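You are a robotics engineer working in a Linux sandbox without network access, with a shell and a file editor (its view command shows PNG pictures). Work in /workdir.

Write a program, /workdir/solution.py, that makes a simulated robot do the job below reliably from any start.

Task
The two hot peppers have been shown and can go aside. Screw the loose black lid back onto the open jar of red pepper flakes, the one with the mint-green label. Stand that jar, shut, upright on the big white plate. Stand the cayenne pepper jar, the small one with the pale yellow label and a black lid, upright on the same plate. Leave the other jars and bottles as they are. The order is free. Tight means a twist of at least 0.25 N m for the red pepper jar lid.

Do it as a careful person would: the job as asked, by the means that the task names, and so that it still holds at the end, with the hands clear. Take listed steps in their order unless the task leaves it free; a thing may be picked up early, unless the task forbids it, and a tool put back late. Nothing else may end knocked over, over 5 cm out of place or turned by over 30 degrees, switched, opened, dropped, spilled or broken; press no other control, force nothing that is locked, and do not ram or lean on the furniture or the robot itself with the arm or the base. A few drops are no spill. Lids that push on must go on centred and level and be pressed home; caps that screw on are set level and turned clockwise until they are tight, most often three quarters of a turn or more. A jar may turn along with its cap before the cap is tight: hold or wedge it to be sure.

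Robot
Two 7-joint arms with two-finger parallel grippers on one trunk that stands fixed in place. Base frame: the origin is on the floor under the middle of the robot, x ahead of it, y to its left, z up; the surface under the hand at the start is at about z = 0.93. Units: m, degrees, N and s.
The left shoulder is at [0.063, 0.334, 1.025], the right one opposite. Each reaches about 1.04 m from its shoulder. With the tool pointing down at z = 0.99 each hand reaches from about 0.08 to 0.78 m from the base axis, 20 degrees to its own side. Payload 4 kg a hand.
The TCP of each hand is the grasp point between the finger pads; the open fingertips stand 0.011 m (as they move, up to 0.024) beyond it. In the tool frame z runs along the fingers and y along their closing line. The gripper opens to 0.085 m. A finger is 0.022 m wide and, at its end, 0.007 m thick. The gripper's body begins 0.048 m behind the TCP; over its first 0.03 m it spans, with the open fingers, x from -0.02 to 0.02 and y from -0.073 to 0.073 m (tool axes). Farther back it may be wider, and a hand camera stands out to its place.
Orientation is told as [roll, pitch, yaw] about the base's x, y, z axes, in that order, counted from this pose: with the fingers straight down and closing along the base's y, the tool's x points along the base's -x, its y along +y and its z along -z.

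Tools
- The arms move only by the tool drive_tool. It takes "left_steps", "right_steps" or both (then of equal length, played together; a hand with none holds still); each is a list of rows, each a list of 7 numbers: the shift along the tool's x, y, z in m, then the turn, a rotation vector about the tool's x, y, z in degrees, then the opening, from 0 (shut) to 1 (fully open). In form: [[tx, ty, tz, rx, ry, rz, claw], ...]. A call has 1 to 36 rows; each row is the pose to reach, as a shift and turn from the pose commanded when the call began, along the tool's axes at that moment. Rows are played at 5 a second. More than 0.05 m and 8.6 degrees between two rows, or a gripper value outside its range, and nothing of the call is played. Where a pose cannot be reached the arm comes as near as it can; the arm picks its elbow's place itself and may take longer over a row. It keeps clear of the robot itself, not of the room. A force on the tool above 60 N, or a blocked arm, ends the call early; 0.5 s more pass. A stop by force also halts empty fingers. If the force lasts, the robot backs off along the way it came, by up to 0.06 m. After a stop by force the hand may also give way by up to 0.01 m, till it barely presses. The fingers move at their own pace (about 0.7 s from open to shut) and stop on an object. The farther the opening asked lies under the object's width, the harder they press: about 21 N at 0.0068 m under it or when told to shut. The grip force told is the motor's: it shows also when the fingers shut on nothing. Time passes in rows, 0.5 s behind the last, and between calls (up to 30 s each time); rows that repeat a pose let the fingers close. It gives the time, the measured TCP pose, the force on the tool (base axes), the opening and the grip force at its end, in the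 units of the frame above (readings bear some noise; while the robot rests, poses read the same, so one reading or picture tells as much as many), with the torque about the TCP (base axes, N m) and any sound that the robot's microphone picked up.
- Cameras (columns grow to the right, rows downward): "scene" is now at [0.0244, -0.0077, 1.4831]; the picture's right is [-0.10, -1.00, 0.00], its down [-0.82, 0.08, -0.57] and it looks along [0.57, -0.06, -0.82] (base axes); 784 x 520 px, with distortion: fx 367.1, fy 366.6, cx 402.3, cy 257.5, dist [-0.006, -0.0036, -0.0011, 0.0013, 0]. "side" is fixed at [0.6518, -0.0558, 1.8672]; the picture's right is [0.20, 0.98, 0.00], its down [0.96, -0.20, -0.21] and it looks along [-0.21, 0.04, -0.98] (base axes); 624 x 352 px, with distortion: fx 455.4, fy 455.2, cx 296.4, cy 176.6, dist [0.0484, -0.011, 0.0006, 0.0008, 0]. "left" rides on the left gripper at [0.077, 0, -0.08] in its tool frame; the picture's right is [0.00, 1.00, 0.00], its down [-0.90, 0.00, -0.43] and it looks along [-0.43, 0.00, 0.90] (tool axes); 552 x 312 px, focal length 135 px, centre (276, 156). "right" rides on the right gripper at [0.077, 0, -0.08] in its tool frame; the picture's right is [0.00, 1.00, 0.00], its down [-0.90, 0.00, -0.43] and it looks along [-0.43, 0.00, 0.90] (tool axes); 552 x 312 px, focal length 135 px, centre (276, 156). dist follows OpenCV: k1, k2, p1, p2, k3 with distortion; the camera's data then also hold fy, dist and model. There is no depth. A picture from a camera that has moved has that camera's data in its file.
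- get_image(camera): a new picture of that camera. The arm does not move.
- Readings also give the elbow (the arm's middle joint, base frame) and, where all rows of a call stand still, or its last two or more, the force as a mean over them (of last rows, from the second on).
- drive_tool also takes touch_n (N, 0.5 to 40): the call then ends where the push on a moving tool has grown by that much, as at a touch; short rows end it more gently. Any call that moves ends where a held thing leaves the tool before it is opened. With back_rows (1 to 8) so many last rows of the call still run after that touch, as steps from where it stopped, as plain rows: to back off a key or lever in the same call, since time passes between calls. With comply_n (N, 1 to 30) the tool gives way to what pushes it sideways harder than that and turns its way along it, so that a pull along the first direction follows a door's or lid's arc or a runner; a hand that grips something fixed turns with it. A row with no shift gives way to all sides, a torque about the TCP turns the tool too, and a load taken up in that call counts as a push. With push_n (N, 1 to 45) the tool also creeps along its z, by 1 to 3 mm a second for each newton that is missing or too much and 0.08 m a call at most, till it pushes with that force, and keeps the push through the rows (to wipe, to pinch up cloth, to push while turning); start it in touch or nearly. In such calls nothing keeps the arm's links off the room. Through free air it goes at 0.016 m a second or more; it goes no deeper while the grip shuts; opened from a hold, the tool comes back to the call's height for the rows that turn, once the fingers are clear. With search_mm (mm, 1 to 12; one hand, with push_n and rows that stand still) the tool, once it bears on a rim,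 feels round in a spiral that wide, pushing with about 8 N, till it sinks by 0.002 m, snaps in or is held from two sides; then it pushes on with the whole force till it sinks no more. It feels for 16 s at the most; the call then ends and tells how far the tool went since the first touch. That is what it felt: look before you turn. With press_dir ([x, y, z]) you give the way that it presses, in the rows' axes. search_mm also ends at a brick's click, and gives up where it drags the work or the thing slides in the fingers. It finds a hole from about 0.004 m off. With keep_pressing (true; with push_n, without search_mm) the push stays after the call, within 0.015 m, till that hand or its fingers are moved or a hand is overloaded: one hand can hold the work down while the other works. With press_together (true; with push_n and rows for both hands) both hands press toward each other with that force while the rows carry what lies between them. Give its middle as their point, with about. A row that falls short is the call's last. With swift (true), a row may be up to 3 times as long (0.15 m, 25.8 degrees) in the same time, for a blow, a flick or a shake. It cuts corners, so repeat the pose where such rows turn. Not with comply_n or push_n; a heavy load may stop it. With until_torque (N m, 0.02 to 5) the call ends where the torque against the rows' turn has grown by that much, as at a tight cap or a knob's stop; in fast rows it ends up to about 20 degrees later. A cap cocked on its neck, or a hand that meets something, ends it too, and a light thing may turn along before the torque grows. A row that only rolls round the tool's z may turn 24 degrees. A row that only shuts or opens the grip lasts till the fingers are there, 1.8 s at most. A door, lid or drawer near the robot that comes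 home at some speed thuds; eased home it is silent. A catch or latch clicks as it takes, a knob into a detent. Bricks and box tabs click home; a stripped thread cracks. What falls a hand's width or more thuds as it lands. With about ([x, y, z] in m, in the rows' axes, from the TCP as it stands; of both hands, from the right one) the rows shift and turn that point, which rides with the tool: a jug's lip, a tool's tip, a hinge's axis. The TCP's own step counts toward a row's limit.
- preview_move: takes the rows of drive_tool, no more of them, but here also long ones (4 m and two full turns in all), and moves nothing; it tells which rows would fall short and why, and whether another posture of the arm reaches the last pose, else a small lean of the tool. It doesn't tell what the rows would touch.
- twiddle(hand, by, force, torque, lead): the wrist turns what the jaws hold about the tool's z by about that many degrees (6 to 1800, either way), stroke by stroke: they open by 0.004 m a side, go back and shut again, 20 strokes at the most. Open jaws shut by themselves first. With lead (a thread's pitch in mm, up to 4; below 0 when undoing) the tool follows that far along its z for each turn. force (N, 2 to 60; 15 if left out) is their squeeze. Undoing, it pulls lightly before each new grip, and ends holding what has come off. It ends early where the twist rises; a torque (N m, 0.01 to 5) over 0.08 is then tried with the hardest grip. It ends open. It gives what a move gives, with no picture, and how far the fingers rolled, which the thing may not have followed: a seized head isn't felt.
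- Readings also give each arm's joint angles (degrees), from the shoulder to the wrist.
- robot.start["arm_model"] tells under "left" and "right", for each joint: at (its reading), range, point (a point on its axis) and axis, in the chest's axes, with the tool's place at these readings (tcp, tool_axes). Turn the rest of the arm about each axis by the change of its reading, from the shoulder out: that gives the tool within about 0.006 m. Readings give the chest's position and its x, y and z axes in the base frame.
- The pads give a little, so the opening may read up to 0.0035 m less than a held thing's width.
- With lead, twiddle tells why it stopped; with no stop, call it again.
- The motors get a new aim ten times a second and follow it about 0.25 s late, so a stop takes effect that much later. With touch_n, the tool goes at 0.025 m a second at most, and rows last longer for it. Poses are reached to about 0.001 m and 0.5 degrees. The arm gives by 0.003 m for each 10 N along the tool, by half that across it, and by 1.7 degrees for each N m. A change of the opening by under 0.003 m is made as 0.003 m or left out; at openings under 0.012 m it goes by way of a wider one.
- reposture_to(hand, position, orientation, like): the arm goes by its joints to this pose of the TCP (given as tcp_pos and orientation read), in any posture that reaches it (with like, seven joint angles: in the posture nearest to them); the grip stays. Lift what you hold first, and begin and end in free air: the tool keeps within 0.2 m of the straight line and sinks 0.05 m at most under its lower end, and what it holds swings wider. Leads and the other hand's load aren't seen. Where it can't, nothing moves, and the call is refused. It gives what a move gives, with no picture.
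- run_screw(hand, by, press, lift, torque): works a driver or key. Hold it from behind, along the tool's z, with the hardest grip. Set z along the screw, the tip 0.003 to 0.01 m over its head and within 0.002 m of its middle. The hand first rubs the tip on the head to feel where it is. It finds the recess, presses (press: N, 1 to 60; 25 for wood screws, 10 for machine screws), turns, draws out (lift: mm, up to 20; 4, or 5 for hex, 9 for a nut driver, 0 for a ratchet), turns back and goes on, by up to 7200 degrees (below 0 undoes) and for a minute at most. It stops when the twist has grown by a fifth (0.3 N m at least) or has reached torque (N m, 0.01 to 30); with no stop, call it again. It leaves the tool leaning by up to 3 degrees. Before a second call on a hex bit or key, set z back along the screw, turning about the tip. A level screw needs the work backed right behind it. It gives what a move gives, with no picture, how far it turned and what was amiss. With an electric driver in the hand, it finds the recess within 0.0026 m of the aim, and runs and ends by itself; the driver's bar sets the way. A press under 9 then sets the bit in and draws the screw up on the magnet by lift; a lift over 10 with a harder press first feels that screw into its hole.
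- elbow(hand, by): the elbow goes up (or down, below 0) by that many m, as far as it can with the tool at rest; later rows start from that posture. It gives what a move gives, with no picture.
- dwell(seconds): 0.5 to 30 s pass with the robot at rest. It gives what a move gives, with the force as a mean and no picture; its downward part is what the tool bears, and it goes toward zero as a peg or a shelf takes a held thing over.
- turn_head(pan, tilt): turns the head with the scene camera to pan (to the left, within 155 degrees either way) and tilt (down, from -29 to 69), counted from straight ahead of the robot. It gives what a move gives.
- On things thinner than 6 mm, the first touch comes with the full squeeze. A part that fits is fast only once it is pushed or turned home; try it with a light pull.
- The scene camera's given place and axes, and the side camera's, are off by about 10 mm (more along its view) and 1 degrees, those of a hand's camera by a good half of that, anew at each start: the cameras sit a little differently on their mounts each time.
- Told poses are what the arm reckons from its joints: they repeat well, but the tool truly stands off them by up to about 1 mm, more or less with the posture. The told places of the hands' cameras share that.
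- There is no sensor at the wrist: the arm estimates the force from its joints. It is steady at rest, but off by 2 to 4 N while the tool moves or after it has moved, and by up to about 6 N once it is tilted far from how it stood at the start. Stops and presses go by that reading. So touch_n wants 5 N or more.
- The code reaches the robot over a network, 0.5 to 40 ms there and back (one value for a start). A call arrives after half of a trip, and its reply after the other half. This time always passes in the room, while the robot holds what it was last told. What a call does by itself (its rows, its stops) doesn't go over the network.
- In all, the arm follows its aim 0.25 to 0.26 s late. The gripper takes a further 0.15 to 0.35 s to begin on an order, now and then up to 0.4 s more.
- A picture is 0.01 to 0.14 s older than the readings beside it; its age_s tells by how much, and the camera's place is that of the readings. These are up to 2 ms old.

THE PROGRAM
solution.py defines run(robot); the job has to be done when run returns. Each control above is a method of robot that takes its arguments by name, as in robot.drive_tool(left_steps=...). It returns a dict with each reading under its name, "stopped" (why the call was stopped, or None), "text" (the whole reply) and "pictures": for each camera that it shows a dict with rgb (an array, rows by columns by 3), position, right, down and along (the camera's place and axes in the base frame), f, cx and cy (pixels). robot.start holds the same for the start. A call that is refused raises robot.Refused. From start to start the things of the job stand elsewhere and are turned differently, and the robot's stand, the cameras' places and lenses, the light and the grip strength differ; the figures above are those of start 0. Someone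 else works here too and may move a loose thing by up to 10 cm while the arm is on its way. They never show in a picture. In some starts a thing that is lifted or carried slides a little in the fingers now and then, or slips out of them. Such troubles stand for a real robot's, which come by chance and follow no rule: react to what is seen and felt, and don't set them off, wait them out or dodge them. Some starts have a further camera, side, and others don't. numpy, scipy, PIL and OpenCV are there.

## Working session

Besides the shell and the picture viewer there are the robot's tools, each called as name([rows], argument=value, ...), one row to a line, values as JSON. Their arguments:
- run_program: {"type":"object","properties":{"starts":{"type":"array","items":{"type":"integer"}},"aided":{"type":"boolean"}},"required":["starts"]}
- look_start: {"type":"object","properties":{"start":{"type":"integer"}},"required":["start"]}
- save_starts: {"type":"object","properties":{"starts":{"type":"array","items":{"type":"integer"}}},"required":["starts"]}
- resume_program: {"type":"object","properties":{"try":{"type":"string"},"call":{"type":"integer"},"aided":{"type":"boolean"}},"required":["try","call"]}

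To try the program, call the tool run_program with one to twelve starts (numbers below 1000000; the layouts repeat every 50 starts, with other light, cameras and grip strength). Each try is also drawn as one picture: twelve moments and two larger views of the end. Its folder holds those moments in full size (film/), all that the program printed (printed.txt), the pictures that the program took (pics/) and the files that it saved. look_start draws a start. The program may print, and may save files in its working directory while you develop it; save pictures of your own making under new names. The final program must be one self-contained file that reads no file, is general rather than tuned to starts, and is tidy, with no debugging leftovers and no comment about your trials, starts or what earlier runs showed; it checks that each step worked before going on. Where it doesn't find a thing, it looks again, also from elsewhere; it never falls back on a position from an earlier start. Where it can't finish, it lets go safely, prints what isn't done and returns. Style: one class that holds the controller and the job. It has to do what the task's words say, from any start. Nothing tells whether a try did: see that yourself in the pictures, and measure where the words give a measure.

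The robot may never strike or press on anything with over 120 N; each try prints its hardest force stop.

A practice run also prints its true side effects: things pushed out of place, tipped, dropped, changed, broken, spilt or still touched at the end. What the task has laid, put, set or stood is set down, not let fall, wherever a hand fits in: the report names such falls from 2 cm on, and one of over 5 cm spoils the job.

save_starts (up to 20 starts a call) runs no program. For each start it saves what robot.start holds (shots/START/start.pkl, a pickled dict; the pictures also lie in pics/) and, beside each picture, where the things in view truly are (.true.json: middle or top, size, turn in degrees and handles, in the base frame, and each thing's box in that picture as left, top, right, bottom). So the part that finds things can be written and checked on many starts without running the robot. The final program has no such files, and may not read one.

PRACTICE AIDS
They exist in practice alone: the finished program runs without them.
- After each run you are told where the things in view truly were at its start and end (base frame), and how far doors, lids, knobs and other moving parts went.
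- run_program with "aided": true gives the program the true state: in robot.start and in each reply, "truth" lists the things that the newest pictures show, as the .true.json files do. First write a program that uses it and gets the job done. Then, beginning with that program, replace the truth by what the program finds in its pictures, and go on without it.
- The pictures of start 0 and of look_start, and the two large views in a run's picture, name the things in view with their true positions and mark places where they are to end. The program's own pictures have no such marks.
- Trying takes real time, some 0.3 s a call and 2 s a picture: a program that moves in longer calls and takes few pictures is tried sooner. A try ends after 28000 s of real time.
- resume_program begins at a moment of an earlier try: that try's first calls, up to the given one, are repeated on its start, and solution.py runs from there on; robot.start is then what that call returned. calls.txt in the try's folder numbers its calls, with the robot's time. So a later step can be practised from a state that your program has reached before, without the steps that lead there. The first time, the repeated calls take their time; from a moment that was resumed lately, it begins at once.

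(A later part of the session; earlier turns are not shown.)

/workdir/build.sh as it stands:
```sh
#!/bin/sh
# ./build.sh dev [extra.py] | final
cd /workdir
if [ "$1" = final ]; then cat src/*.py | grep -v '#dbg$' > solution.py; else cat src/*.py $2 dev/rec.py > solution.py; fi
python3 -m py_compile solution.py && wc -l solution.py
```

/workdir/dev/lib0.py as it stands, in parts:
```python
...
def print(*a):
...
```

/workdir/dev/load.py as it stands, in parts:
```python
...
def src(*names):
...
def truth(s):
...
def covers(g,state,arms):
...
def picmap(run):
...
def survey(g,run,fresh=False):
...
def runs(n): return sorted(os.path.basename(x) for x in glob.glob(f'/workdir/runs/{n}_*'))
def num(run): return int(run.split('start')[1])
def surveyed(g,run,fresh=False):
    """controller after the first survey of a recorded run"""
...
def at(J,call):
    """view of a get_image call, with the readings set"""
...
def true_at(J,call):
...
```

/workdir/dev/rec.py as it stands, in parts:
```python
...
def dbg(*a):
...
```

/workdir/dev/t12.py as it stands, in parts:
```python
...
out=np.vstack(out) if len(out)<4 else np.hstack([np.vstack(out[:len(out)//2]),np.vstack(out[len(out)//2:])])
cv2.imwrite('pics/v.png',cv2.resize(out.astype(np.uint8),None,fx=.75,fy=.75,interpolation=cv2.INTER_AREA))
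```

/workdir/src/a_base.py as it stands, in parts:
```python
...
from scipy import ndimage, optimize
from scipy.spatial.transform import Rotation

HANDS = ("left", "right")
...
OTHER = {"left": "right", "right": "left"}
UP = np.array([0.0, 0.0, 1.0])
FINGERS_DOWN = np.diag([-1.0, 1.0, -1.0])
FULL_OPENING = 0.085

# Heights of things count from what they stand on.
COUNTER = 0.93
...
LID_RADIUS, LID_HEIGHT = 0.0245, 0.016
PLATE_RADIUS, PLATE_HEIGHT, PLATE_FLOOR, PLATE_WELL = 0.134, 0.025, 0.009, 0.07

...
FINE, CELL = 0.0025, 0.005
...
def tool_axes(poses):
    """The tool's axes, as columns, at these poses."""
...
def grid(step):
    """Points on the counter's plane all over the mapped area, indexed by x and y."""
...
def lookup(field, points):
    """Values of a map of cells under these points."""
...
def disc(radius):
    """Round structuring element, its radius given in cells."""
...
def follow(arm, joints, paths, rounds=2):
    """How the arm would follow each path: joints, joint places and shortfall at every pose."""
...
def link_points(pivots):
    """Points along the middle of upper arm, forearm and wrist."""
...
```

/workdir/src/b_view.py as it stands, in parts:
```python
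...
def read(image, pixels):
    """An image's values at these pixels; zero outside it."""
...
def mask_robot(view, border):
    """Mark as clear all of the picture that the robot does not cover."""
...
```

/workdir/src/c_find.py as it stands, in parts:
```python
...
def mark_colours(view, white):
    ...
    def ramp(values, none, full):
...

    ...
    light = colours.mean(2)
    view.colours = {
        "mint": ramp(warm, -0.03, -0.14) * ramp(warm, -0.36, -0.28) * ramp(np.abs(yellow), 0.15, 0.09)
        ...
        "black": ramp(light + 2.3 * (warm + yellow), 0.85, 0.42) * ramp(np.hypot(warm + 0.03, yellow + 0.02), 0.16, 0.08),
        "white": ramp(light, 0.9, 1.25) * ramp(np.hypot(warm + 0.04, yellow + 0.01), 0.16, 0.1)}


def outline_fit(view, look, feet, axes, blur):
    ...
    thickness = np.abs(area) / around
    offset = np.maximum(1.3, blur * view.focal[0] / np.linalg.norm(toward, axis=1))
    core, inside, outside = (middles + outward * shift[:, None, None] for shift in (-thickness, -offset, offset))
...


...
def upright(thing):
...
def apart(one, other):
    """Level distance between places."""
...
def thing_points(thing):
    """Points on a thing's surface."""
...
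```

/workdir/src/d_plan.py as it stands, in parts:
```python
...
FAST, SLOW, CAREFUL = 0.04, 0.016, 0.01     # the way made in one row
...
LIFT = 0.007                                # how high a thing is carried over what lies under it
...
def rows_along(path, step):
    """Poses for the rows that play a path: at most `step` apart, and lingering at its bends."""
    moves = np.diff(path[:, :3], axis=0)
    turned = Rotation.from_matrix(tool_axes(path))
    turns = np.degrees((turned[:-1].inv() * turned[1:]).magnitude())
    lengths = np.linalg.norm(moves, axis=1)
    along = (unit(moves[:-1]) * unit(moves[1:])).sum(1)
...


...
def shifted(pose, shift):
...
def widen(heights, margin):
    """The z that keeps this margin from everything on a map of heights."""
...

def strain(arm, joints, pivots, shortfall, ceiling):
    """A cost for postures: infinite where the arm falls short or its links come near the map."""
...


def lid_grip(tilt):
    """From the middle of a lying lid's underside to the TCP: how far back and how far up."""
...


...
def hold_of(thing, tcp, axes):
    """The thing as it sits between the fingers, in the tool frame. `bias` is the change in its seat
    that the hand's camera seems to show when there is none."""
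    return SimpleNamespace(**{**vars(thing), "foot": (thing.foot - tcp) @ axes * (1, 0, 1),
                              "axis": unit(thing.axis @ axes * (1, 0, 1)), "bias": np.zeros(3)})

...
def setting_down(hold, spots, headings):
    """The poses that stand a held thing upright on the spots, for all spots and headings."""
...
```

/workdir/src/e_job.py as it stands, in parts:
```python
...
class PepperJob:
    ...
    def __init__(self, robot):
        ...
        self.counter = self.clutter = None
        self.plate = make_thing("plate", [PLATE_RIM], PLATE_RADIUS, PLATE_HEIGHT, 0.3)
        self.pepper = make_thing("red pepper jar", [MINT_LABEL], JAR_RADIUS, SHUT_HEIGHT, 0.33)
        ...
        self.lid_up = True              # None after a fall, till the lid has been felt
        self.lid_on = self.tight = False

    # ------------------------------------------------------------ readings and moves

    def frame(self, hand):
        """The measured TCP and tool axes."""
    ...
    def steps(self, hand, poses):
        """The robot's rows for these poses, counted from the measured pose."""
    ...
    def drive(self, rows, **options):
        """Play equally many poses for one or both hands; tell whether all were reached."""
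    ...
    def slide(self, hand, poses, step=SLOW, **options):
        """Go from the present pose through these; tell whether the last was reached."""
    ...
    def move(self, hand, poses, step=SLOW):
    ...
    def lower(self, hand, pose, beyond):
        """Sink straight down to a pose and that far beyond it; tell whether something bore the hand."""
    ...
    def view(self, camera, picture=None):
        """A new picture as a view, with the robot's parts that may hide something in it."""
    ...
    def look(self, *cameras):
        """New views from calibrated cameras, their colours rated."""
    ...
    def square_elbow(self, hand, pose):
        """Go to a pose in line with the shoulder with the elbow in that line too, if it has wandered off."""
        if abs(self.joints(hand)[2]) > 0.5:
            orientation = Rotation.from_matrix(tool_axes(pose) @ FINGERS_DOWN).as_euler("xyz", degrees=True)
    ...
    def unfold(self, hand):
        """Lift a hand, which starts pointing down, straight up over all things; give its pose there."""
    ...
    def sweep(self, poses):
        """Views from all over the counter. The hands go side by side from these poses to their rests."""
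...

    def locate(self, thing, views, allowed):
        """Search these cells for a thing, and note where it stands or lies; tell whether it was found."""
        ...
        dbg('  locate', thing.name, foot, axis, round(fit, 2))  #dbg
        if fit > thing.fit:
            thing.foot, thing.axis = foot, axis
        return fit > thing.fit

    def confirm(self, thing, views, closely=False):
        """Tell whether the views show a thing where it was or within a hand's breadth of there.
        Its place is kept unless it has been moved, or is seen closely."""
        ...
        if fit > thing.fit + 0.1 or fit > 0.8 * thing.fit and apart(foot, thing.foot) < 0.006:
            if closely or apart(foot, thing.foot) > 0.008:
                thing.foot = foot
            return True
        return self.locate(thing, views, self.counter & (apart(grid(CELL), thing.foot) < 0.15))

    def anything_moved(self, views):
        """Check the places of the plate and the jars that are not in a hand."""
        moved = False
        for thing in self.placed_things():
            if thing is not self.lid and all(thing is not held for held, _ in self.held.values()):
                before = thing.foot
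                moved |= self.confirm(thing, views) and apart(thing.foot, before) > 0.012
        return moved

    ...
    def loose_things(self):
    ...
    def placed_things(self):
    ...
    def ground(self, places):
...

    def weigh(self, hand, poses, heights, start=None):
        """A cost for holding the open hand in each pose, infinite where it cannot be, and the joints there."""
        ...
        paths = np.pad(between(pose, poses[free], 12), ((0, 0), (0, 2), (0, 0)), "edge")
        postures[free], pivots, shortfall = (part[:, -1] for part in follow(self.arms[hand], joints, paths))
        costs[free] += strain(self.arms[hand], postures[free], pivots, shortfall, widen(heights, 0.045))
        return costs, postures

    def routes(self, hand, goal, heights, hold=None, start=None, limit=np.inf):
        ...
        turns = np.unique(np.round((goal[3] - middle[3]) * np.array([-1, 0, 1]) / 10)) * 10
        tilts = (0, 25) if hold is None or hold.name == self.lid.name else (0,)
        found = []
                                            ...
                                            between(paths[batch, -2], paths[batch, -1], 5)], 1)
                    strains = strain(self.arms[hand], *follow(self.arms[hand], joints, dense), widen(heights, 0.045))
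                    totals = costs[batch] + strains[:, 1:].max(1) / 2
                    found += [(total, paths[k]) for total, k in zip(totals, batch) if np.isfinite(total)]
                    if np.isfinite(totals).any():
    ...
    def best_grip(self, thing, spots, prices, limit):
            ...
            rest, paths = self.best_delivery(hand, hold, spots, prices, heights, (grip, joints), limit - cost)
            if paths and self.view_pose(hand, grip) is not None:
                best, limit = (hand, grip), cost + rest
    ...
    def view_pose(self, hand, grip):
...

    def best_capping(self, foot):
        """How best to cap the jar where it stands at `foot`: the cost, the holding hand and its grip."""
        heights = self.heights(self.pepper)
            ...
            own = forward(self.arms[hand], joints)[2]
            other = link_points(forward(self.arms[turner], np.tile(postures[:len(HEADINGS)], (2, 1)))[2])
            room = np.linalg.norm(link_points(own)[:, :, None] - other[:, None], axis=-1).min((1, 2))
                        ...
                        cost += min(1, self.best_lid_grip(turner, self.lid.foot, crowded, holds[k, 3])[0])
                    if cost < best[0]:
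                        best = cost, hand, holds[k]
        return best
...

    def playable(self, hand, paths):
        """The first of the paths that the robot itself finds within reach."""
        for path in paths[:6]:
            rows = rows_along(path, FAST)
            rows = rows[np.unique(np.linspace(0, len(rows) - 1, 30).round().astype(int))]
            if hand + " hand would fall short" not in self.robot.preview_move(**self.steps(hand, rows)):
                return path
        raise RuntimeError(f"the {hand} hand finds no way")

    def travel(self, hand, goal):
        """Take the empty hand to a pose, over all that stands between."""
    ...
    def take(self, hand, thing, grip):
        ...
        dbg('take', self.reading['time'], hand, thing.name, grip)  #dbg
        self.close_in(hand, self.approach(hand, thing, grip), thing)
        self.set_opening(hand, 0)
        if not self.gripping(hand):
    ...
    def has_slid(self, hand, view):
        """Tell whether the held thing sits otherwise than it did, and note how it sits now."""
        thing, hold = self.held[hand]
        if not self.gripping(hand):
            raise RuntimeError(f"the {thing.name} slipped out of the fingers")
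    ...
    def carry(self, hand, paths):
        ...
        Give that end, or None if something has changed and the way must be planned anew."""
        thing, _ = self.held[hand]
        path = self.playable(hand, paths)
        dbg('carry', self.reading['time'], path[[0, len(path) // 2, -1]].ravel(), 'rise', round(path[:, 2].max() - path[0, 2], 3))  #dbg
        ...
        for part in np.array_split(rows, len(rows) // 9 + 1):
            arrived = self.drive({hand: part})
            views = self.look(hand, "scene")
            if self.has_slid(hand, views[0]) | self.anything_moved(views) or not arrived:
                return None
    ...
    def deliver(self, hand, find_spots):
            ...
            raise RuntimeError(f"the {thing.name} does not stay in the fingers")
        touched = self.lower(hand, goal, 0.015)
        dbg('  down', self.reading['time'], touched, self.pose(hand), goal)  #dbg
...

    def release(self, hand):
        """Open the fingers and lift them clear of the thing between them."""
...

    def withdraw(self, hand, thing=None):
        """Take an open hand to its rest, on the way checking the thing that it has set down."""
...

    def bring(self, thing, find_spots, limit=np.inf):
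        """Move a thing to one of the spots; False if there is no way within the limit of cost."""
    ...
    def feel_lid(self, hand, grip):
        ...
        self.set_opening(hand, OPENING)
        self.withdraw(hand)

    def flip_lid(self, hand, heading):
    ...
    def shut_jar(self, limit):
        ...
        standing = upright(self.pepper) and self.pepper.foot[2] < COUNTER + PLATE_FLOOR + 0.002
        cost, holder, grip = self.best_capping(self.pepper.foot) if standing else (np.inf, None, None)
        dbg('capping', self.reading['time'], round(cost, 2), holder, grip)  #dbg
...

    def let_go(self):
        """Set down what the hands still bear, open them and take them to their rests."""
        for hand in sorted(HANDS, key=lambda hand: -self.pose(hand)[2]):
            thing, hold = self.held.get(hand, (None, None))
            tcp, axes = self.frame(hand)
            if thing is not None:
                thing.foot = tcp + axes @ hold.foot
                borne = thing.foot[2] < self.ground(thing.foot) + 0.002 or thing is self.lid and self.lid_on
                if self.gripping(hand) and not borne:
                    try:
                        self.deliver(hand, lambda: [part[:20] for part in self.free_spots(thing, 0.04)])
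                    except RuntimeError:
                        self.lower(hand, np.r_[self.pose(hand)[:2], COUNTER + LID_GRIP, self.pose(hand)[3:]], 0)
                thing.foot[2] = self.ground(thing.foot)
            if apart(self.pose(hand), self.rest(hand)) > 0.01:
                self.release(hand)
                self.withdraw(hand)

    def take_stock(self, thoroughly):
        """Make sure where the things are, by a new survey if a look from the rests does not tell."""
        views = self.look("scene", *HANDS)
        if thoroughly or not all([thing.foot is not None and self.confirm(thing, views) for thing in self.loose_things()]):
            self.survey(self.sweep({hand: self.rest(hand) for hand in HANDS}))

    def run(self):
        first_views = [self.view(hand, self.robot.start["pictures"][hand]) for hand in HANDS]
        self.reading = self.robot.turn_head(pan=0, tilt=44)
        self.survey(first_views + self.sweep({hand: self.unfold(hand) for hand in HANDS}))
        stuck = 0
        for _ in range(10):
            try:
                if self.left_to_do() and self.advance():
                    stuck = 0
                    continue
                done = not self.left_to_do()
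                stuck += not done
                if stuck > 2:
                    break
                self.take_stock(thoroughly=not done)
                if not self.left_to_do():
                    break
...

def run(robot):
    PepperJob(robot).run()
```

```bash
cd /workdir && python3 - <<'E'
s=open('src/d_plan.py').read()
s=s.replace('''    turned = Rotation.from_matrix(tool_axes(path))
    turns = np.degrees((turned[:-1].inv() * turned[1:]).magnitude())
''','''    swings, tilts, rolls = np.diff(path[:, 3:], axis=0).T
    shared = np.minimum(*(swings * rolls * np.cos(np.radians(ends)) for ends in (path[:-1, 4], path[1:, 4])))
    turns = np.sqrt(swings ** 2 + tilts ** 2 + rolls ** 2 - 2 * shared + 1e-9)
''')
open('src/d_plan.py','w').write(s)
E
./build.sh dev dev/e7.py
```

```text
1544 solution.py
```

run_program(starts=[13], aided=true)

```text
start 13: the program ran to its end; ended at 37 s after 705 calls; force stops 0; side effects: none; picture: runs/016_start13/film.png
truly, at the start (base frame, m): red pepper jar middle [0.654, -0.005, 0.982], turned -34.0 degrees; dinner plate middle [0.348, 0.064, 0.942], turned 88.0 degrees; cayenne pepper jar middle [0.585, 0.293, 0.982], turned 163.0 degrees; cayenne pepper jar lid middle [0.585, 0.293, 1.029], turned 163.0 degrees; red pepper jar lid middle [0.55, 0.13, 0.938], turned -90.0 degrees; butter block middle [0.751, 0.209, 0.986], turned -91.0 degrees; butter block middle [0.749, 0.208, 0.949], turned -89.0 degrees; ramekin middle [0.62, -0.9, 0.953], turned -90.0 degrees; tallow jar lid middle [0.797, 0.136, 1.045], turned -77.0 degrees; curry powder jar lid middle [0.735, -0.305, 1.036], turned -92.0 degrees; white wine vinegar bottle cap middle [0.791, 0.059, 1.188], turned -85.0 degrees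; tallow jar middle [0.797, 0.136, 0.989], turned -77.0 degrees; curry powder jar middle [0.735, -0.305, 0.985], turned -92.0 degrees; white wine vinegar bottle middle [0.791, 0.059, 1.062], turned -85.0 degrees; balsamic vinegar bottle cap middle [0.786, -0.005, 1.187], turned -93.0 degrees; stone ground mustard bottle cap middle [0.726, -0.24, 1.086], turned -92.0 degrees
truly, at the end (base frame, m): red pepper jar middle [0.654, -0.005, 0.982], turned -34.0 degrees; dinner plate middle [0.348, 0.064, 0.942], turned 88.0 degrees; cayenne pepper jar middle [0.585, 0.293, 0.982], turned 163.0 degrees; cayenne pepper jar lid middle [0.585, 0.293, 1.029], turned 163.0 degrees
```

```bash
cd /workdir && cat > dev/t13.py <<'E'
import sys;sys.path.insert(0,'dev')
from load import *
import re,collections
g=src()
arms,q0,out=pickle.load(open('runs/016_start13/prev.pkl','rb'))
C=collections.Counter();R=[]
for hand in ('left','right'):
    O=[o for o in out if o[0]==hand];P=np.array([o[1] for o in O])
    q,piv,sh=g['follow'](arms[hand],q0[hand],P,rounds=3)
    for k,(h,p,t) in enumerate(O):
        m=re.search(r'short: row ([\d, ]+) \(row \d+: ([^;]+)',t)
        why=m.group(2) if m else t[:30];C[why]+=1
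        first=int(m.group(1).split(',')[0])-1 if m else 24
        R.append((hand,why,first,p,q[k],piv[k],sh[k]))
print(C.most_common())
import matplotlib;matplotlib.use('Agg');import matplotlib.pyplot as plt
fig,ax=plt.subplots(1,2,figsize=(14,7))
for hand,why,first,p,q,piv,sh in R:
    S=g['SIDE'][hand]
    if 'body' in why or 'other' in why:
        L=g['link_points'](piv[first]);w=piv[first,5]
        col='r' if 'body' in why else 'm'
        ax[0].plot(piv[first,[3,5,6],1]*S,piv[first,[3,5,6],0],col+'-',lw=.4);ax[0].plot(w[1]*S,w[0],col+'o');ax[1].plot(w[0],w[2],col+'o')
    for k in range(max(0,first-8),first):
        w=piv[k,5];ax[0].plot(w[1]*S,w[0],'g.',ms=2)
        if abs(w[1])<.2:ax[1].plot(w[0],w[2],'g.',ms=2)
ax[0].set_aspect(1);ax[0].grid();ax[1].grid();ax[0].set_xlim(-.5,.7);ax[0].set_ylim(-.3,.5);plt.tight_layout();plt.savefig('pics/v.png',dpi=90)
pickle.dump(R,open('/tmp/R.pkl','wb'))
E
python3 dev/t13.py
```

```text
[('every row is in reach', 473), ('joint 6 at its end (1 is at the shoulder)', 119), ('joint 4 at its end (1 is at the shoulder)', 73), ('the arm would meet the other arm', 15), ('joint 4, 6 at its end (1 is at the shoulder)', 12), ("the arm would meet the robot's body", 7), ('joint 6, 7 at its end (1 is at the shoulder)', 1)]Traceback (most recent call last):
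  File "/workdir/dev/t13.py", line 16, in <module>
    import matplotlib;matplotlib.use('Agg');import matplotlib.pyplot as plt
    ^^^^^^^^^^^^^^^^^
ModuleNotFoundError: No module named 'matplotlib'
```

```bash
cd /workdir && python3 - <<'E'
s=open('dev/t13.py').read()
s=s[:s.index('import matplotlib')]+'''
def seg(piv):
    sh=np.linspace(0,1,12)[:,None];return np.concatenate([piv[a]*(1-sh)+piv[b]*sh for a,b in((1,3),(3,5),(5,6))])
oth={h:seg(g['forward'](arms[g['OTHER'][h]],q0[g['OTHER'][h]][None])[2][0]) for h in arms}
ok=[];agree=collections.Counter()
for hand,why,first,p,q,piv,sh in R:
    f=lambda k:(np.hypot(*seg(piv[k])[:,:2].T).min().round(3),np.linalg.norm(seg(piv[k])[:,None]-oth[hand],axis=-1).min().round(3))
    if 'body' in why or 'other' in why: print(hand,why[-9:],first,piv[first-1,5],piv[first,5],f(first-1),f(first))
    ok+=[(*f(k),*piv[k,5]) for k in range(first)]
    spare=np.degrees(np.minimum(q-arms[hand].limits[:,0],arms[hand].limits[:,1]-q)).min(1)
    mine=((sh<.003)&(spare>2)).all();agree[why[:9],bool(mine)]+=1
ok=np.array(ok);print(ok[np.argsort(ok[:,0])[:12]]);print(ok[np.argsort(ok[:,1])[:6]]);print(agree)
'''
open('dev/t13.py','w').write(s)
E
python3 dev/t13.py
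```

```text
[('every row is in reach', 473), ('joint 6 at its end (1 is at the shoulder)', 119), ('joint 4 at its end (1 is at the shoulder)', 73), ('the arm would meet the other arm', 15), ('joint 4, 6 at its end (1 is at the shoulder)', 12), ("the arm would meet the robot's body", 7), ('joint 6, 7 at its end (1 is at the shoulder)', 1)]
left other arm 23 [ 0.149 -0.281  1.328] [ 0.143 -0.313  1.315] (np.float64(0.188), np.float64(0.1)) (np.float64(0.16), np.float64(0.072))
left other arm 21 [ 0.046 -0.253  1.268] [ 0.033 -0.288  1.25 ] (np.float64(0.086), np.float64(0.11)) (np.float64(0.088), np.float64(0.078))
left ot's body 19 [ 0.168 -0.274  1.337] [ 0.157 -0.318  1.326] (np.float64(0.15), np.float64(0.117)) (np.float64(0.12), np.float64(0.08))
left other arm 22 [-0.015 -0.273  1.144] [-0.027 -0.305  1.121] (np.float64(0.143), np.float64(0.084)) (np.float64(0.126), np.float64(0.051))
left ot's body 19 [ 0.182 -0.242  1.271] [ 0.181 -0.281  1.252] (np.float64(0.021), np.float64(0.152)) (np.float64(0.006), np.float64(0.124))
left other arm 18 [ 0.056 -0.24   1.254] [ 0.043 -0.28   1.233] (np.float64(0.086), np.float64(0.118)) (np.float64(0.095), np.float64(0.081))
left ot's body 15 [ 0.195 -0.241  1.343] [ 0.188 -0.294  1.327] (np.float64(0.173), np.float64(0.161)) (np.float64(0.141), np.float64(0.118))
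left ot's body 20 [ 0.026 -0.006  1.167] [ 0.014 -0.029  1.143] (np.float64(0.005), np.float64(0.343)) (np.float64(0.021), np.float64(0.319))
left other arm 19 [ 0.097 -0.253  1.274] [ 0.088 -0.292  1.254] (np.float64(0.054), np.float64(0.105)) (np.float64(0.05), np.float64(0.063))
left other arm 22 [ 0.022 -0.228  1.121] [ 0.014 -0.257  1.096] (np.float64(0.131), np.float64(0.112)) (np.float64(0.141), np.float64(0.08))
left other arm 21 [ 0.119 -0.248  1.23 ] [ 0.112 -0.283  1.21 ] (np.float64(0.05), np.float64(0.112)) (np.float64(0.047), np.float64(0.077))
left other arm 22 [ 0.12  -0.277  1.204] [ 0.116 -0.309  1.184] (np.float64(0.042), np.float64(0.086)) (np.float64(0.027), np.float64(0.059))
right ot's body 20 [ 0.01  -0.025  1.196] [-0.003 -0.004  1.173] (np.float64(0.027), np.float64(0.378)) (np.float64(0.005), np.float64(0.356))
right ot's body 18 [0.227 0.234 1.274] [0.228 0.276 1.256] (np.float64(0.015), np.float64(0.183)) (np.float64(0.028), np.float64(0.158))
right other arm 23 [0.088 0.242 1.108] [0.082 0.271 1.084] (np.float64(0.111), np.float64(0.101)) (np.float64(0.099), np.float64(0.073))
right other arm 18 [0.083 0.238 1.216] [0.072 0.279 1.192] (np.float64(0.099), np.float64(0.111)) (np.float64(0.091), np.float64(0.069))
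right ot's body 21 [ 0.207 -0.245  1.189] [ 0.213 -0.231  1.174] (np.float64(0.074), np.float64(0.443)) (np.float64(0.05), np.float64(0.412))
right other arm 23 [-0.008  0.184  1.145] [-0.013  0.21   1.123] (np.float64(0.135), np.float64(0.121)) (np.float64(0.149), np.float64(0.091))
right other arm 20 [0.134 0.284 1.214] [0.128 0.32  1.193] (np.float64(0.035), np.float64(0.084)) (np.float64(0.021), np.float64(0.06))
right other arm 22 [0.139 0.282 1.298] [0.131 0.319 1.284] (np.float64(0.02), np.float64(0.089)) (np.float64(0.013), np.float64(0.055))
right other arm 19 [0.185 0.318 1.284] [0.133 0.377 1.213] (np.float64(0.179), np.float64(0.102)) (np.float64(0.103), np.float64(0.051))
right other arm 18 [0.147 0.282 1.231] [0.14  0.326 1.208] (np.float64(0.029), np.float64(0.096)) (np.float64(0.016), np.float64(0.064))
[[ 0.001  0.221  0.171  0.149  1.297]
 [ 0.001  0.342  0.185 -0.005  1.111]
 [ 0.002  0.312  0.189  0.058  1.236]
 [ 0.003  0.259  0.138  0.102  1.318]
 [ 0.003  0.215  0.195  0.168  1.274]
 [ 0.003  0.248  0.159 -0.12   1.273]
 [ 0.003  0.285  0.048 -0.031  1.193]
 [ 0.003  0.349  0.207 -0.089  1.121]
 [ 0.004  0.203  0.19   0.179  1.306]
 [ 0.005  0.339  0.209  0.02   1.149]
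 [ 0.005  0.304  0.071 -0.05   1.263]
 [ 0.005  0.343  0.026 -0.006  1.167]]
[[ 0.045  0.074  0.159  0.359  1.186]
 [ 0.035  0.084  0.134  0.284  1.214]
 [ 0.143  0.084 -0.015 -0.273  1.144]
 [ 0.042  0.086  0.12  -0.277  1.204]
 [ 0.02   0.086  0.163  0.324  1.206]
 [ 0.02   0.089  0.139  0.282  1.298]]
Counter({('every row', True): 406, ('joint 6 a', False): 119, ('joint 4 a', False): 73, ('every row', False): 67, ('the arm w', False): 12, ('joint 4, ', False): 12, ('the arm w', True): 10, ('joint 6, ', False): 1})
```

```bash
cd /workdir && python3 - <<'E'
s=open('src/c_find.py').read()
s=s.replace('''        "white": ramp(light, 0.9, 1.25) * ramp(np.hypot(warm + 0.04, yellow + 0.01), 0.16, 0.1)}''','''        "white": cv2.morphologyEx(ramp(light, 0.95, 1.25) * ramp(np.hypot(warm + 0.04, yellow + 0.01), 0.16, 0.1),
                                  cv2.MORPH_OPEN, disc(5))}''')
open('src/c_find.py','w').write(s)
s=open('src/a_base.py').read()
s=s.replace("0.134, 0.025, 0.009, 0.07","0.134, 0.025, 0.0065, 0.07")
open('src/a_base.py','w').write(s)
E
cat > dev/t14.py <<'E'
import sys;sys.path.insert(0,'dev')
from load import *
g=src();g['dbg']=lambda *a:None
for run in ('014_start13','014_start4'):
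    J,V=surveyed(g,run);M=picmap(run);t=np.array(true_at(J,50)['dinner plate']['centre']);t[2]=.93
    print(run,(J.plate.foot-t)*1000,g['refine'](V,J.plate.looks,J.plate.foot,g['UP'])[1])
    ks=[k for k in M if k>55 and k+1 in M and 'scene' in M[k+1]]
    for k in ks[::2]:
        v=[at(J,k),at(J,k+1)];f,fit=g['refine'](v,J.plate.looks,t,g['UP'],.009)
        feet=g['grid'](.005)[::2,::2].reshape(-1,3);feet=feet[(g['apart'](feet,t)>.04)&(g['apart'](feet,t)<.15)].astype(float)
        print(k,((f-t)*1000).round(1)[:2],round(fit,2),round(g['fit_thing'](v,J.plate.looks,feet,g['UP'],.004).max(),2),end=' | ')
    print()
for run in runs('011'):
    J,V=survey(g,run);J.reading=dict(J.reading,time=0);J.clutter=np.full((200,300),1,np.float32)
    J.survey(V);t=np.array(truth(num(run))['dinner plate']['centre']);print(run,(J.plate.foot-t)[:2]*1000,g['refine'](V,J.plate.looks,J.plate.foot,g['UP'])[1])
E
python3 dev/t14.py
```

```text
014_start13 [ 3.5   -0.389  0.   ] 0.5904981481979358
66 [-2.  -2.7] 0.64 0.33 | 77 [ 1.3 10.3] 0.4 0.28 | 98 [-1.   3.3] 0.52 0.26 | 115 [ 0.3 -4. ] 0.44 0.26 | 145 [-6.3  0.3] 0.44 0.25 | 167 [-0.3 -5. ] 0.45 0.26 | 173 [-1. -5.] 0.39 0.24 | 223 [-1.7  0. ] 0.45 0.25 | 238 [5.  8.3] 0.03 0.21 | 245 [6.3 0. ] 0.12 0.2 | 272 [ 1.7 -4.7] 0.46 0.3 | 278 [ 0.  -3.7] 0.41 0.25 | 284 [4.3 3.7] 0.36 0.27 | 292 [4.3 4.7] 0.44 0.25 | 
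014_start4 [ 4.278 -2.278  0.   ] 0.46641386100729765
56 [-1.3  2.7] 0.46 0.23 | 71 [-1.3  2.7] 0.47 0.24 | 87 [-1.3 -3.3] 0.53 0.25 | 111 [-1.3 -3.3] 0.53 0.26 | 133 [-5. -4.] 0.16 0.09 | 139 [ 2.3 -4.3] 0.77 0.3 | 195 [ 0.  -0.3] 0.55 0.3 | 211 [-3.  -0.7] 0.54 0.27 | 222 [-2.3 -1. ] 0.47 0.24 | 240 [-3.3  0. ] 0.58 0.21 | 246 [-1.   2.7] 0.41 0.21 | 252 [-3.  -0.7] 0.57 0.2 | 
011_start209 [0.056 2.5  ] 0.4422807219046323
011_start213 [4.722 1.722] 0.5823681410322454
011_start214 [4.278 0.278] 0.44648769314949077
011_start218 [ 0.056 -1.5  ] 0.49330784320597576
011_start221 [-1.389  0.167] 0.46206704785623587
011_start236 [4.167 0.5  ] 0.4851768417611665
011_start244 [-5.389  0.722] 0.4242241092897314
011_start247 [-1.056 -2.056] 0.5708356383939219
```

```bash
cd /workdir && python3 - <<'E'
s=open('src/c_find.py').read()
s=s.replace('''        "white": cv2.morphologyEx(ramp(light, 0.95, 1.25) * ramp(np.hypot(warm + 0.04, yellow + 0.01), 0.16, 0.1),
                                  cv2.MORPH_OPEN, disc(5))}''','''        "white": cv2.GaussianBlur(cv2.morphologyEx(bright, cv2.MORPH_OPEN, disc(5)), (0, 0), 1.5)}''')
s=s.replace('''    view.colours = {''','''    bright = ramp(light, 0.95, 1.2) * ramp(np.hypot(warm + 0.04, yellow + 0.01), 0.16, 0.1)
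    view.colours = {''')
s=s.replace("np.maximum(1.3, blur * view.focal[0]","np.maximum(1.3, max(blur, radius / 15) * view.focal[0]")
open('src/c_find.py','w').write(s)
E
python3 dev/t14.py
```

```text
014_start13 [ 1.722 -0.389  0.   ] 0.6382318994948988
66 [-2.3 -2.3] 0.71 0.3 | 77 [3. 9.] 0.44 0.31 | 98 [0.3 1.3] 0.83 0.3 | 115 [-0.3  0. ] 0.93 0.27 | 145 [0. 0.] 0.75 0.33 | 167 [ 0.3 -0.7] 0.93 0.28 | 173 [-0.3  1.3] 0.76 0.28 | 223 [-1.7  0. ] 0.56 0.28 | 238 [12.7  5.3] 0.1 0.21 | 245 [11.7  1. ] 0.23 0.21 | 272 [ 8. -7.] 0.53 0.32 | 278 [ 1. -1.] 0.77 0.28 | 284 [4.7 1. ] 0.72 0.39 | 292 [0.3 6. ] 0.63 0.31 | 
014_start4 [-1.278 -0.5    0.   ] 0.645861449690655
56 [-0.3 -0.3] 0.97 0.27 | 71 [-0.3 -0.7] 0.97 0.28 | 87 [-0.7 -0.7] 0.94 0.31 | 111 [-0.3 -0.7] 0.94 0.29 | 133 [-4.3 -2. ] 0.15 0.09 | 139 [ 3.  -4.7] 0.92 0.33 | 195 [ 0.  -0.7] 0.9 0.36 | 211 [-2.7 -1.7] 0.85 0.28 | 222 [-0.7 -0.7] 0.8 0.26 | 240 [-0.7  0. ] 0.8 0.24 | 246 [-1.3  1. ] 0.82 0.27 | 252 [-4.3 -3.7] 0.81 0.27 | 
011_start209 [-0.389  3.167] 0.49247487675897506
011_start213 [2.5   1.278] 0.6233523972953325
011_start214 [ 1.167 -0.833] 0.6346254220984906
011_start218 [-1.056 -1.944] 0.538593087052258
011_start221 [-1.167 -1.722] 0.5913833540464214
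011_start236 [-0.056 -1.722] 0.6441740560435583
011_start244 [-1.056  2.389] 0.5050867331238086
011_start247 [-0.389 -1.722] 0.6331909926132844
```

```bash
cd /workdir && python3 - <<'E'
import re
def sub(s,a,b,new):
    i=s.index(a);j=s.index(b,i);return s[:i]+new+s[j:]
s=open('src/d_plan.py').read()
s=sub(s,"def strain(","def lid_grip",'''def strain(arm, joints, pivots, shortfall, ceiling, robot):
    """A cost for postures: infinite where the arm falls short, or its links come near the map or near
    the points of the rest of the robot."""
    spare = np.degrees(np.minimum(joints - arm.limits[:, 0], arm.limits[:, 1] - joints))
    spare[..., 3] = np.minimum(spare[..., 3], np.degrees(joints[..., 3]) / 2.5)
    links = link_points(pivots)[..., 2:, :]
    room = np.minimum(links[..., 2] - 0.045 - lookup(ceiling, links), KDTree(robot).query(links)[0] - 0.125).min(-1)
    cost = 0.02 * np.maximum(0, 14 - spare.min(-1)) + 5 * np.maximum(0, 0.04 - room)
    return np.where((shortfall < 0.003) & (spare.min(-1) > 2) & (room > 0), cost, np.inf)


''')
s=s.replace('''    that the hand's camera seems to show when there is none."""''','''    that the hand's camera seems to show when there is none; `trail` is the way it has been carried."""''')
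s=s.replace('''"bias": np.zeros(3)})''','''"bias": np.zeros(3), "trail": []})''')
open('src/d_plan.py','w').write(s)
s=open('src/a_base.py').read()
s=s.replace("from scipy.spatial.transform","from scipy.spatial import KDTree\nfrom scipy.spatial.transform")
s=s.replace("FULL_OPENING = 0.085\n","FULL_OPENING = 0.085\nTRUNK = np.linspace((0, 0, 0.9), (0, 0, 1.55), 14)\n")
open('src/a_base.py','w').write(s)

s=open('src/e_job.py').read()
s=s.replace("PLATE_RADIUS, PLATE_HEIGHT, 0.3)","PLATE_RADIUS, PLATE_HEIGHT, 0.35)")
s=s.replace('''        self.lid_on = self.tight = False
''','''        self.lid_on = self.tight = False
        self.mishaps = []               # the hands and grips with which something went wrong
''')
s=s.replace("    def locate(self, thing, views, allowed):","    def locate(self, thing, views, allowed, margin=0.0):")
s=s.replace('''        if fit > thing.fit:
            thing.foot, thing.axis = foot, axis
        return fit > thing.fit
''','''        if fit > thing.fit + margin:
            thing.foot, thing.axis = foot, axis
        return fit > thing.fit + margin
''')
s=s.replace("apart(foot, thing.foot) > 0.008:","apart(foot, thing.foot) > 0.007 + thing.radius / 25:")
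s=s.replace("(apart(grid(CELL), thing.foot) < 0.15))","(apart(grid(CELL), thing.foot) < 0.15), 0.12)")
s=s.replace('''        moved = False
        for thing in self.placed_things():''','''        moved = False
        for view, (hand, (_, hold)) in itertools.product(views, self.held.items()):
            tcp, axes = self.frame(hand)
            view.covers.append(tcp + thing_points(hold) @ axes.T)
            mask_robot(view, 2)
        for thing in self.placed_things():''')
s=s.replace("and apart(thing.foot, before) > 0.012","and apart(thing.foot, before) > 0.014")
s=s.replace('''    def weigh(self, hand, poses''','''    def strains(self, hand, joints, paths, heights):
        """The joints and the cost of the posture at each pose of the paths."""
        joints, pivots, shortfall = follow(self.arms[hand], joints, paths)
        robot = np.r_[TRUNK, link_points(self.pivots(OTHER[hand]))]
        return joints, strain(self.arms[hand], joints, pivots, shortfall, widen(heights, 0.045), robot)

    def weigh(self, hand, poses''')
s=s.replace('''        postures[free], pivots, shortfall = (part[:, -1] for part in follow(self.arms[hand], joints, paths))
        costs[free] += strain(self.arms[hand], postures[free], pivots, shortfall, widen(heights, 0.045))
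''','''        postures[free], strains = (part[:, -1] for part in self.strains(hand, joints, paths, heights))
        costs[free] += strains
        for other, grip in self.mishaps:
            costs += 0.3 * (other == hand) * (np.abs(poses - grip)[:, :5] < (0.02, 0.02, 0.02, 20, 10)).all(1)
''')
s=s.replace('''                    strains = strain(self.arms[hand], *follow(self.arms[hand], joints, dense), widen(heights, 0.045))
                    totals = costs[batch] + strains[:, 1:].max(1) / 2
''','''                    totals = costs[batch] + self.strains(hand, joints, dense, heights)[1][:, 1:].max(1) / 2
''')
s=s.replace("        tilts = (0, 25) if hold is None or hold.name == self.lid.name else (0,)","        tilts = (0, 25) if hold is None or hold.name == self.lid.name else (0,)")
s=s.replace("            if paths and self.view_pose(hand, grip) is not None:","            if paths and self.rehearse(hand, thing, np.vstack([grip, paths[0]])):")
s=s.replace('''    def best_capping(self, foot):
        """How best to cap the jar where it stands at `foot`: the cost, the holding hand and its grip."""''','''    def within_reach(self, hand, path):
        """Tell whether the robot itself finds all of a path within reach."""
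        rows = rows_along(path, FAST)
        rows = rows[np.unique(np.linspace(0, len(rows) - 1, 36).round().astype(int))]
        try:
            return hand + " hand would fall short" not in self.robot.preview_move(**self.steps(hand, rows))
        except self.robot.Refused:
            return False

    def rehearse(self, hand, thing, path):
        """Tell whether the hand can come to a thing, go along a path with it, and lift off at the end."""
        first = self.view_pose(hand, path[0])
        routes = [] if first is None else self.routes(hand, first, self.heights(hand=hand))
        if not routes:
            return False
        whole = np.vstack([routes[0][1], path, shifted(path[-1], 0.06 * UP)])
        strains = self.strains(hand, self.joints(hand), rows_along(whole, FAST)[None], self.heights(thing, hand))[1]
        dbg('  rehearse', hand, path[0], strains.max().round(2))  #dbg
        return np.isfinite(strains).all() and self.within_reach(hand, whole)

    def best_capping(self, foot, rehearsed=False):
        """How best to cap the jar where it stands at `foot`: the cost, the holding hand and its grip."""''')
s=s.replace('''                    if cost < best[0]:
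                        best = cost, hand, holds[k]''','''                    if cost < best[0] and (not rehearsed or self.rehearse(hand, self.pepper, holds[[k]])):
                        best = cost, hand, holds[k]''')
s=s.replace("self.best_capping(self.pepper.foot) if standing","self.best_capping(self.pepper.foot, True) if standing")
s=sub(s,"    def playable(self","    def travel(self",'''    def playable(self, hand, paths):
        """The first of the paths that is within reach."""
        for path in paths[:12]:
            if self.within_reach(hand, path):
                return path
        raise RuntimeError(f"the {hand} hand finds no way")

''')
s=s.replace('''        if fit > thing.fit:
            thing.foot = foot
        hold = hold_of(thing, tcp, axes)
        thing.foot = tcp + axes @ hold.foot
''','''        if fit > thing.fit:
            thing.foot = (thing.foot + foot) / 2
        hold = hold_of(thing, tcp, axes)
        hold.trail.append(self.pose(hand))
        thing.foot = tcp + axes @ hold.foot
''')
s=s.replace('''        thing, _ = self.held[hand]
        path = self.playable''','''        thing, hold = self.held[hand]
        path = self.playable''')
s=s.replace('''            arrived = self.drive({hand: part})
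''','''            arrived = self.drive({hand: part})
            hold.trail += list(part[:apart(part, self.pose(hand)).argmin() + 1])
''')
s=sub(s,"        touched = self.lower(hand, goal, 0.015)","    def release(self",'''        self.set_down(hand, goal)

    def set_down(self, hand, goal):
        """Lower the held thing till it stands, and let go of it."""
        thing, hold = self.held[hand]
        touched = self.lower(hand, goal, 0.015)
        dbg('  down', self.reading['time'], touched, self.pose(hand), goal)  #dbg
        if not touched or self.pose(hand)[2] > goal[2] + 0.03:
            raise RuntimeError(f"the {thing.name} did not touch down")
        thing.foot, thing.axis = goal[:3] + tool_axes(goal) @ hold.foot, UP
        self.release(hand)

    def put_back(self, hand):
        """Take the held thing back the way that it came, and set it down where it was."""
        thing, hold = self.held[hand]
        goal = setting_down(hold, [np.r_[thing.foot[:2], self.ground(thing.foot)]], [hold.trail[0][3]])[0]
        if not upright(thing):
            goal = hold.trail[0]
        back = shifted(np.array(hold.trail[:0:-1] + [goal]), max(LIFT, goal[2] - hold.trail[0][2]) * UP)
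        self.move(hand, back, CAREFUL)
        self.lower(hand, goal, 0.015)

''')
s=sub(s,"    def withdraw(self","    def bring(self",'''    def go_rest(self, hand):
        """Take an open hand to its rest; if it finds no way, it rises and goes there by its joints."""
        rest = self.rest(hand)
        if apart(self.pose(hand), rest) > 0.01:
            try:
                self.travel(hand, rest)
            except RuntimeError:
                self.slide(hand, np.r_[self.pose(hand)[:2], rest[2] + 0.02, self.pose(hand)[3], 45, 0])
                if self.pose(hand)[2] < rest[2] - 0.02:
                    raise
            self.square_elbow(hand, rest)

    def withdraw(self, hand, thing):
        """Check from above the thing that a hand has let go of, and take the hand to its rest."""
        pose = self.view_pose(hand, np.r_[thing.foot + thing.height / 2 * UP, self.pose(hand)[3:]])
        if pose is not None:
            with contextlib.suppress(RuntimeError):
                self.travel(hand, pose)
        seen = self.confirm(thing, self.look(hand, "scene"))
        self.go_rest(hand)
        if not seen:
            raise RuntimeError(f"the {thing.name} is not where it was put")

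''')
s=s.replace("self.withdraw(hand)\n","self.go_rest(hand)\n")
s=s.replace('''        if abs(self.joints(hand)[2]) > 0.5:''','''        if abs(self.joints(hand)[2]) > 0.5 or apart(self.frame(hand)[0], pose) > 0.01:''')
s=s.replace('''        self.close_in(hand, self.approach(hand, thing, grip), thing)
''','''        self.last_grip = hand, grip
        self.close_in(hand, self.approach(hand, thing, grip), thing)
''')
s=s.replace('''        self.mishaps = []               # the hands and grips with which something went wrong
''','''        self.last_grip = None           # the hand and pose of the grip begun last
        self.mishaps = []               # the grips after which something went wrong
''')
s=sub(s,"    def let_go(self","\n\ndef run(robot)",'''    def let_go(self):
        """Set down what the hands still bear, open them and take them to their rests."""
        for hand in sorted(HANDS, key=lambda hand: self.pose(hand)[4]):
            if hand in self.held:
                thing, hold = self.held[hand]
                if not self.gripping(hand):
                    thing.foot = self.frame(hand)[0] * (1, 1, 0)
                    thing.foot[2] = self.ground(thing.foot)
                elif len(hold.trail) > 1 and not (thing is self.lid and self.lid_on):
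                    self.put_back(hand)
            if apart(self.pose(hand), self.rest(hand)) > 0.01:
                self.release(hand)
                self.go_rest(hand)

    def take_stock(self, thoroughly):
        """Make sure where the things are, by a new survey if a look from the rests does not tell."""
        if self.clutter is not None and not thoroughly:
            views = self.look("scene", *HANDS)
            if all([thing.foot is not None and self.confirm(thing, views) for thing in self.loose_things()]):
                return
        self.survey(self.sweep({hand: self.pose(hand) for hand in HANDS}))

    def begin(self):
        views = [self.view(hand, self.robot.start["pictures"][hand]) for hand in HANDS]
        self.reading = self.robot.turn_head(pan=0, tilt=44)
        self.survey(views + self.sweep({hand: self.unfold(hand) for hand in HANDS}))

    def attempt(self, step, *arguments):
        """Give what a step gives, or None if it fails."""
        try:
            return step(*arguments) is not False
        except (RuntimeError, self.robot.Refused) as trouble:
            dbg('TROUBLE', self.reading['time'], trouble)  #dbg
            print("Trouble:", trouble)
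            self.mishaps += [self.last_grip] if self.last_grip else []
            self.last_grip = None
            return None

    def run(self):
        outcome, stuck = self.attempt(self.begin), 0
        for _ in range(12):
            if outcome is None and not self.attempt(self.let_go):
                continue
            if not outcome or not self.left_to_do():
                if not self.attempt(self.take_stock, outcome is False):
                    outcome = None
                    continue
                if not self.left_to_do():
                    break
            outcome = self.attempt(self.advance)
            stuck = stuck + 1 if outcome is False else 0
            if stuck > 2:
                break
        if outcome is None:
            self.attempt(self.let_go)
        for task in self.left_to_do():
            print("Not done:", task)
''')
open('src/e_job.py','w').write(s)
E
./build.sh dev
```

```text
1599 solution.py
```

run_program(starts=[13,54,104,63], aided=true)

```text
start 13: the program ran to its end; ended at 291 s after 248 calls; force stops 0; side effects: none; picture: runs/017_start13/film.png
truly, at the start (base frame, m): red pepper jar middle [0.654, -0.005, 0.982], turned -34.0 degrees; dinner plate middle [0.348, 0.064, 0.942], turned 88.0 degrees; cayenne pepper jar middle [0.585, 0.293, 0.982], turned 163.0 degrees; cayenne pepper jar lid middle [0.585, 0.293, 1.029], turned 163.0 degrees; red pepper jar lid middle [0.55, 0.13, 0.938], turned -90.0 degrees; butter block middle [0.751, 0.209, 0.986], turned -91.0 degrees; butter block middle [0.749, 0.208, 0.949], turned -89.0 degrees; ramekin middle [0.62, -0.9, 0.953], turned -90.0 degrees; tallow jar lid middle [0.797, 0.136, 1.045], turned -77.0 degrees; curry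 powder jar lid middle [0.735, -0.305, 1.036], turned -92.0 degrees; white wine vinegar bottle cap middle [0.791, 0.059, 1.188], turned -85.0 degrees; tallow jar middle [0.797, 0.136, 0.989], turned -77.0 degrees; curry powder jar middle [0.735, -0.305, 0.985], turned -92.0 degrees; white wine vinegar bottle middle [0.791, 0.059, 1.062], turned -85.0 degrees; balsamic vinegar bottle cap middle [0.786, -0.005, 1.187], turned -93.0 degrees; stone ground mustard bottle cap middle [0.726, -0.24, 1.086], turned -92.0 degrees
truly, at the end (base frame, m): red pepper jar middle [0.349, 0.024, 0.988], turned -33.0 degrees; dinner plate middle [0.348, 0.064, 0.942], turned 88.0 degrees; cayenne pepper jar middle [0.368, 0.096, 0.988], turned 164.0 degrees
truly, parts that move: grinder head turns from 0 (shut) to 360 (open) degrees: -0 at the start, -0 to -0 on the way, -0 at the end

start 54: the program ran to its end; ended at 624 s after 530 calls; force stops 0; side effects: none; picture: runs/017_start54/film.png
truly, at the start (base frame, m): red pepper jar middle [0.666, -0.019, 0.982], turned 64.0 degrees; dinner plate middle [0.417, -0.254, 0.942], turned 13.0 degrees; cayenne pepper jar middle [0.61, 0.26, 0.982], turned 136.0 degrees; cayenne pepper jar lid middle [0.61, 0.26, 1.029], turned 136.0 degrees; red pepper jar lid middle [0.55, 0.13, 0.938], turned -90.0 degrees; seasoned salt jar cap middle [0.657, -0.165, 0.998], turned -88.0 degrees; seasoned salt jar middle [0.657, -0.165, 0.965], turned -88.0 degrees; stone ground mustard bottle cap middle [0.726, -0.24, 1.086], turned -92.0 degrees; dijon mustard bottle cap middle [0.728, -0.166, 1.045], turned -89.0 degrees; cajun seasoning jar lid middle [0.728, -0.101, 1.027], turned -90.0 degrees; stone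 ground mustard bottle middle [0.726, -0.24, 1.011], turned -92.0 degrees; dijon mustard bottle middle [0.728, -0.166, 0.991], turned -89.0 degrees; curry powder jar lid middle [0.735, -0.305, 1.036], turned -92.0 degrees; cajun seasoning jar middle [0.728, -0.101, 0.98], turned -90.0 degrees; butter block middle [0.751, 0.209, 0.986], turned -91.0 degrees; curry powder jar middle [0.735, -0.305, 0.985], turned -92.0 degrees
truly, at the end (base frame, m): red pepper jar middle [0.416, -0.293, 0.988], turned 59.0 degrees; dinner plate middle [0.417, -0.254, 0.942], turned 13.0 degrees; cayenne pepper jar middle [0.417, -0.215, 0.988], turned 137.0 degrees; red pepper jar lid middle [0.416, -0.293, 1.035], turned 40.0 degrees
truly, parts that move: grinder head turns from 0 (shut) to 360 (open) degrees: -0 at the start, -0 to -0 on the way, -0 at the end
Trouble: the right hand finds no place to see the lid from

start 104: the program ran to its end; ended at 444 s after 370 calls; force stops 0; side effects: none; picture: runs/017_start104/film.png
truly, at the start (base frame, m): red pepper jar middle [0.666, -0.019, 0.982], turned 64.0 degrees; dinner plate middle [0.417, -0.254, 0.942], turned 13.0 degrees; cayenne pepper jar middle [0.61, 0.26, 0.982], turned 136.0 degrees; red pepper jar lid middle [0.55, 0.13, 0.938], turned -90.0 degrees; cayenne pepper jar lid middle [0.61, 0.26, 1.029], turned 136.0 degrees; seasoned salt jar cap middle [0.657, -0.165, 0.998], turned -88.0 degrees; seasoned salt jar middle [0.657, -0.165, 0.965], turned -88.0 degrees; dijon mustard bottle cap middle [0.728, -0.166, 1.045], turned -89.0 degrees; stone ground mustard bottle cap middle [0.726, -0.24, 1.086], turned -92.0 degrees; cajun seasoning jar lid middle [0.728, -0.101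, 1.027], turned -90.0 degrees; dijon mustard bottle middle [0.728, -0.166, 0.991], turned -89.0 degrees; stone ground mustard bottle middle [0.726, -0.24, 1.011], turned -92.0 degrees; cajun seasoning jar middle [0.728, -0.101, 0.98], turned -90.0 degrees; white wine vinegar bottle cap middle [0.791, 0.059, 1.188], turned -85.0 degrees; butter block middle [0.751, 0.209, 0.986], turned -91.0 degrees; balsamic vinegar bottle cap middle [0.786, -0.005, 1.187], turned -93.0 degrees
truly, at the end (base frame, m): red pepper jar middle [0.553, -0.072, 0.982], turned 64.0 degrees; dinner plate middle [0.417, -0.254, 0.942], turned 13.0 degrees; cayenne pepper jar middle [0.61, 0.26, 0.982], turned 136.0 degrees
truly, parts that move: grinder head turns from 0 (shut) to 360 (open) degrees: -0 at the start, -0 to -0 on the way, -0 at the end
Trouble: the lid has shifted in the fingers
Trouble: something has been moved
Trouble: something has been moved
Trouble: the lid has shifted in the fingers
Trouble: the right hand finds no place to see the lid from
Not done: screwing the lid onto the red pepper jar
Not done: standing the red pepper jar on the plate
Not done: standing the cayenne jar on the plate

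start 63: the program ran to its end; ended at 388 s after 312 calls; force stops 0; side effects: none; picture: runs/017_start63/film.png
truly, at the start (base frame, m): red pepper jar middle [0.654, -0.005, 0.982], turned -34.0 degrees; dinner plate middle [0.348, 0.064, 0.942], turned 88.0 degrees; cayenne pepper jar middle [0.585, 0.293, 0.982], turned 163.0 degrees; cayenne pepper jar lid middle [0.585, 0.293, 1.029], turned 163.0 degrees; red pepper jar lid middle [0.55, 0.13, 0.938], turned -90.0 degrees; ramekin middle [0.62, -0.9, 0.953], turned -90.0 degrees; curry powder jar lid middle [0.735, -0.305, 1.036], turned -92.0 degrees; butter block middle [0.751, 0.209, 0.986], turned -91.0 degrees; curry powder jar middle [0.735, -0.305, 0.985], turned -92.0 degrees; butter block middle [0.749, 0.208, 0.949], turned -89.0 degrees; stone ground mustard bottle cap middle [0.726, -0.24, 1.086], turned -92.0 degrees
truly, at the end (base frame, m): red pepper jar middle [0.314, 0.047, 0.988], turned -31.0 degrees; dinner plate middle [0.348, 0.064, 0.942], turned 88.0 degrees; cayenne pepper jar middle [0.368, 0.098, 0.988], turned 148.0 degrees
truly, parts that move: grinder head turns from 0 (shut) to 360 (open) degrees: -0 at the start, -0 to -0 on the way, -0 at the end
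Trouble: the lid has shifted in the fingers
```

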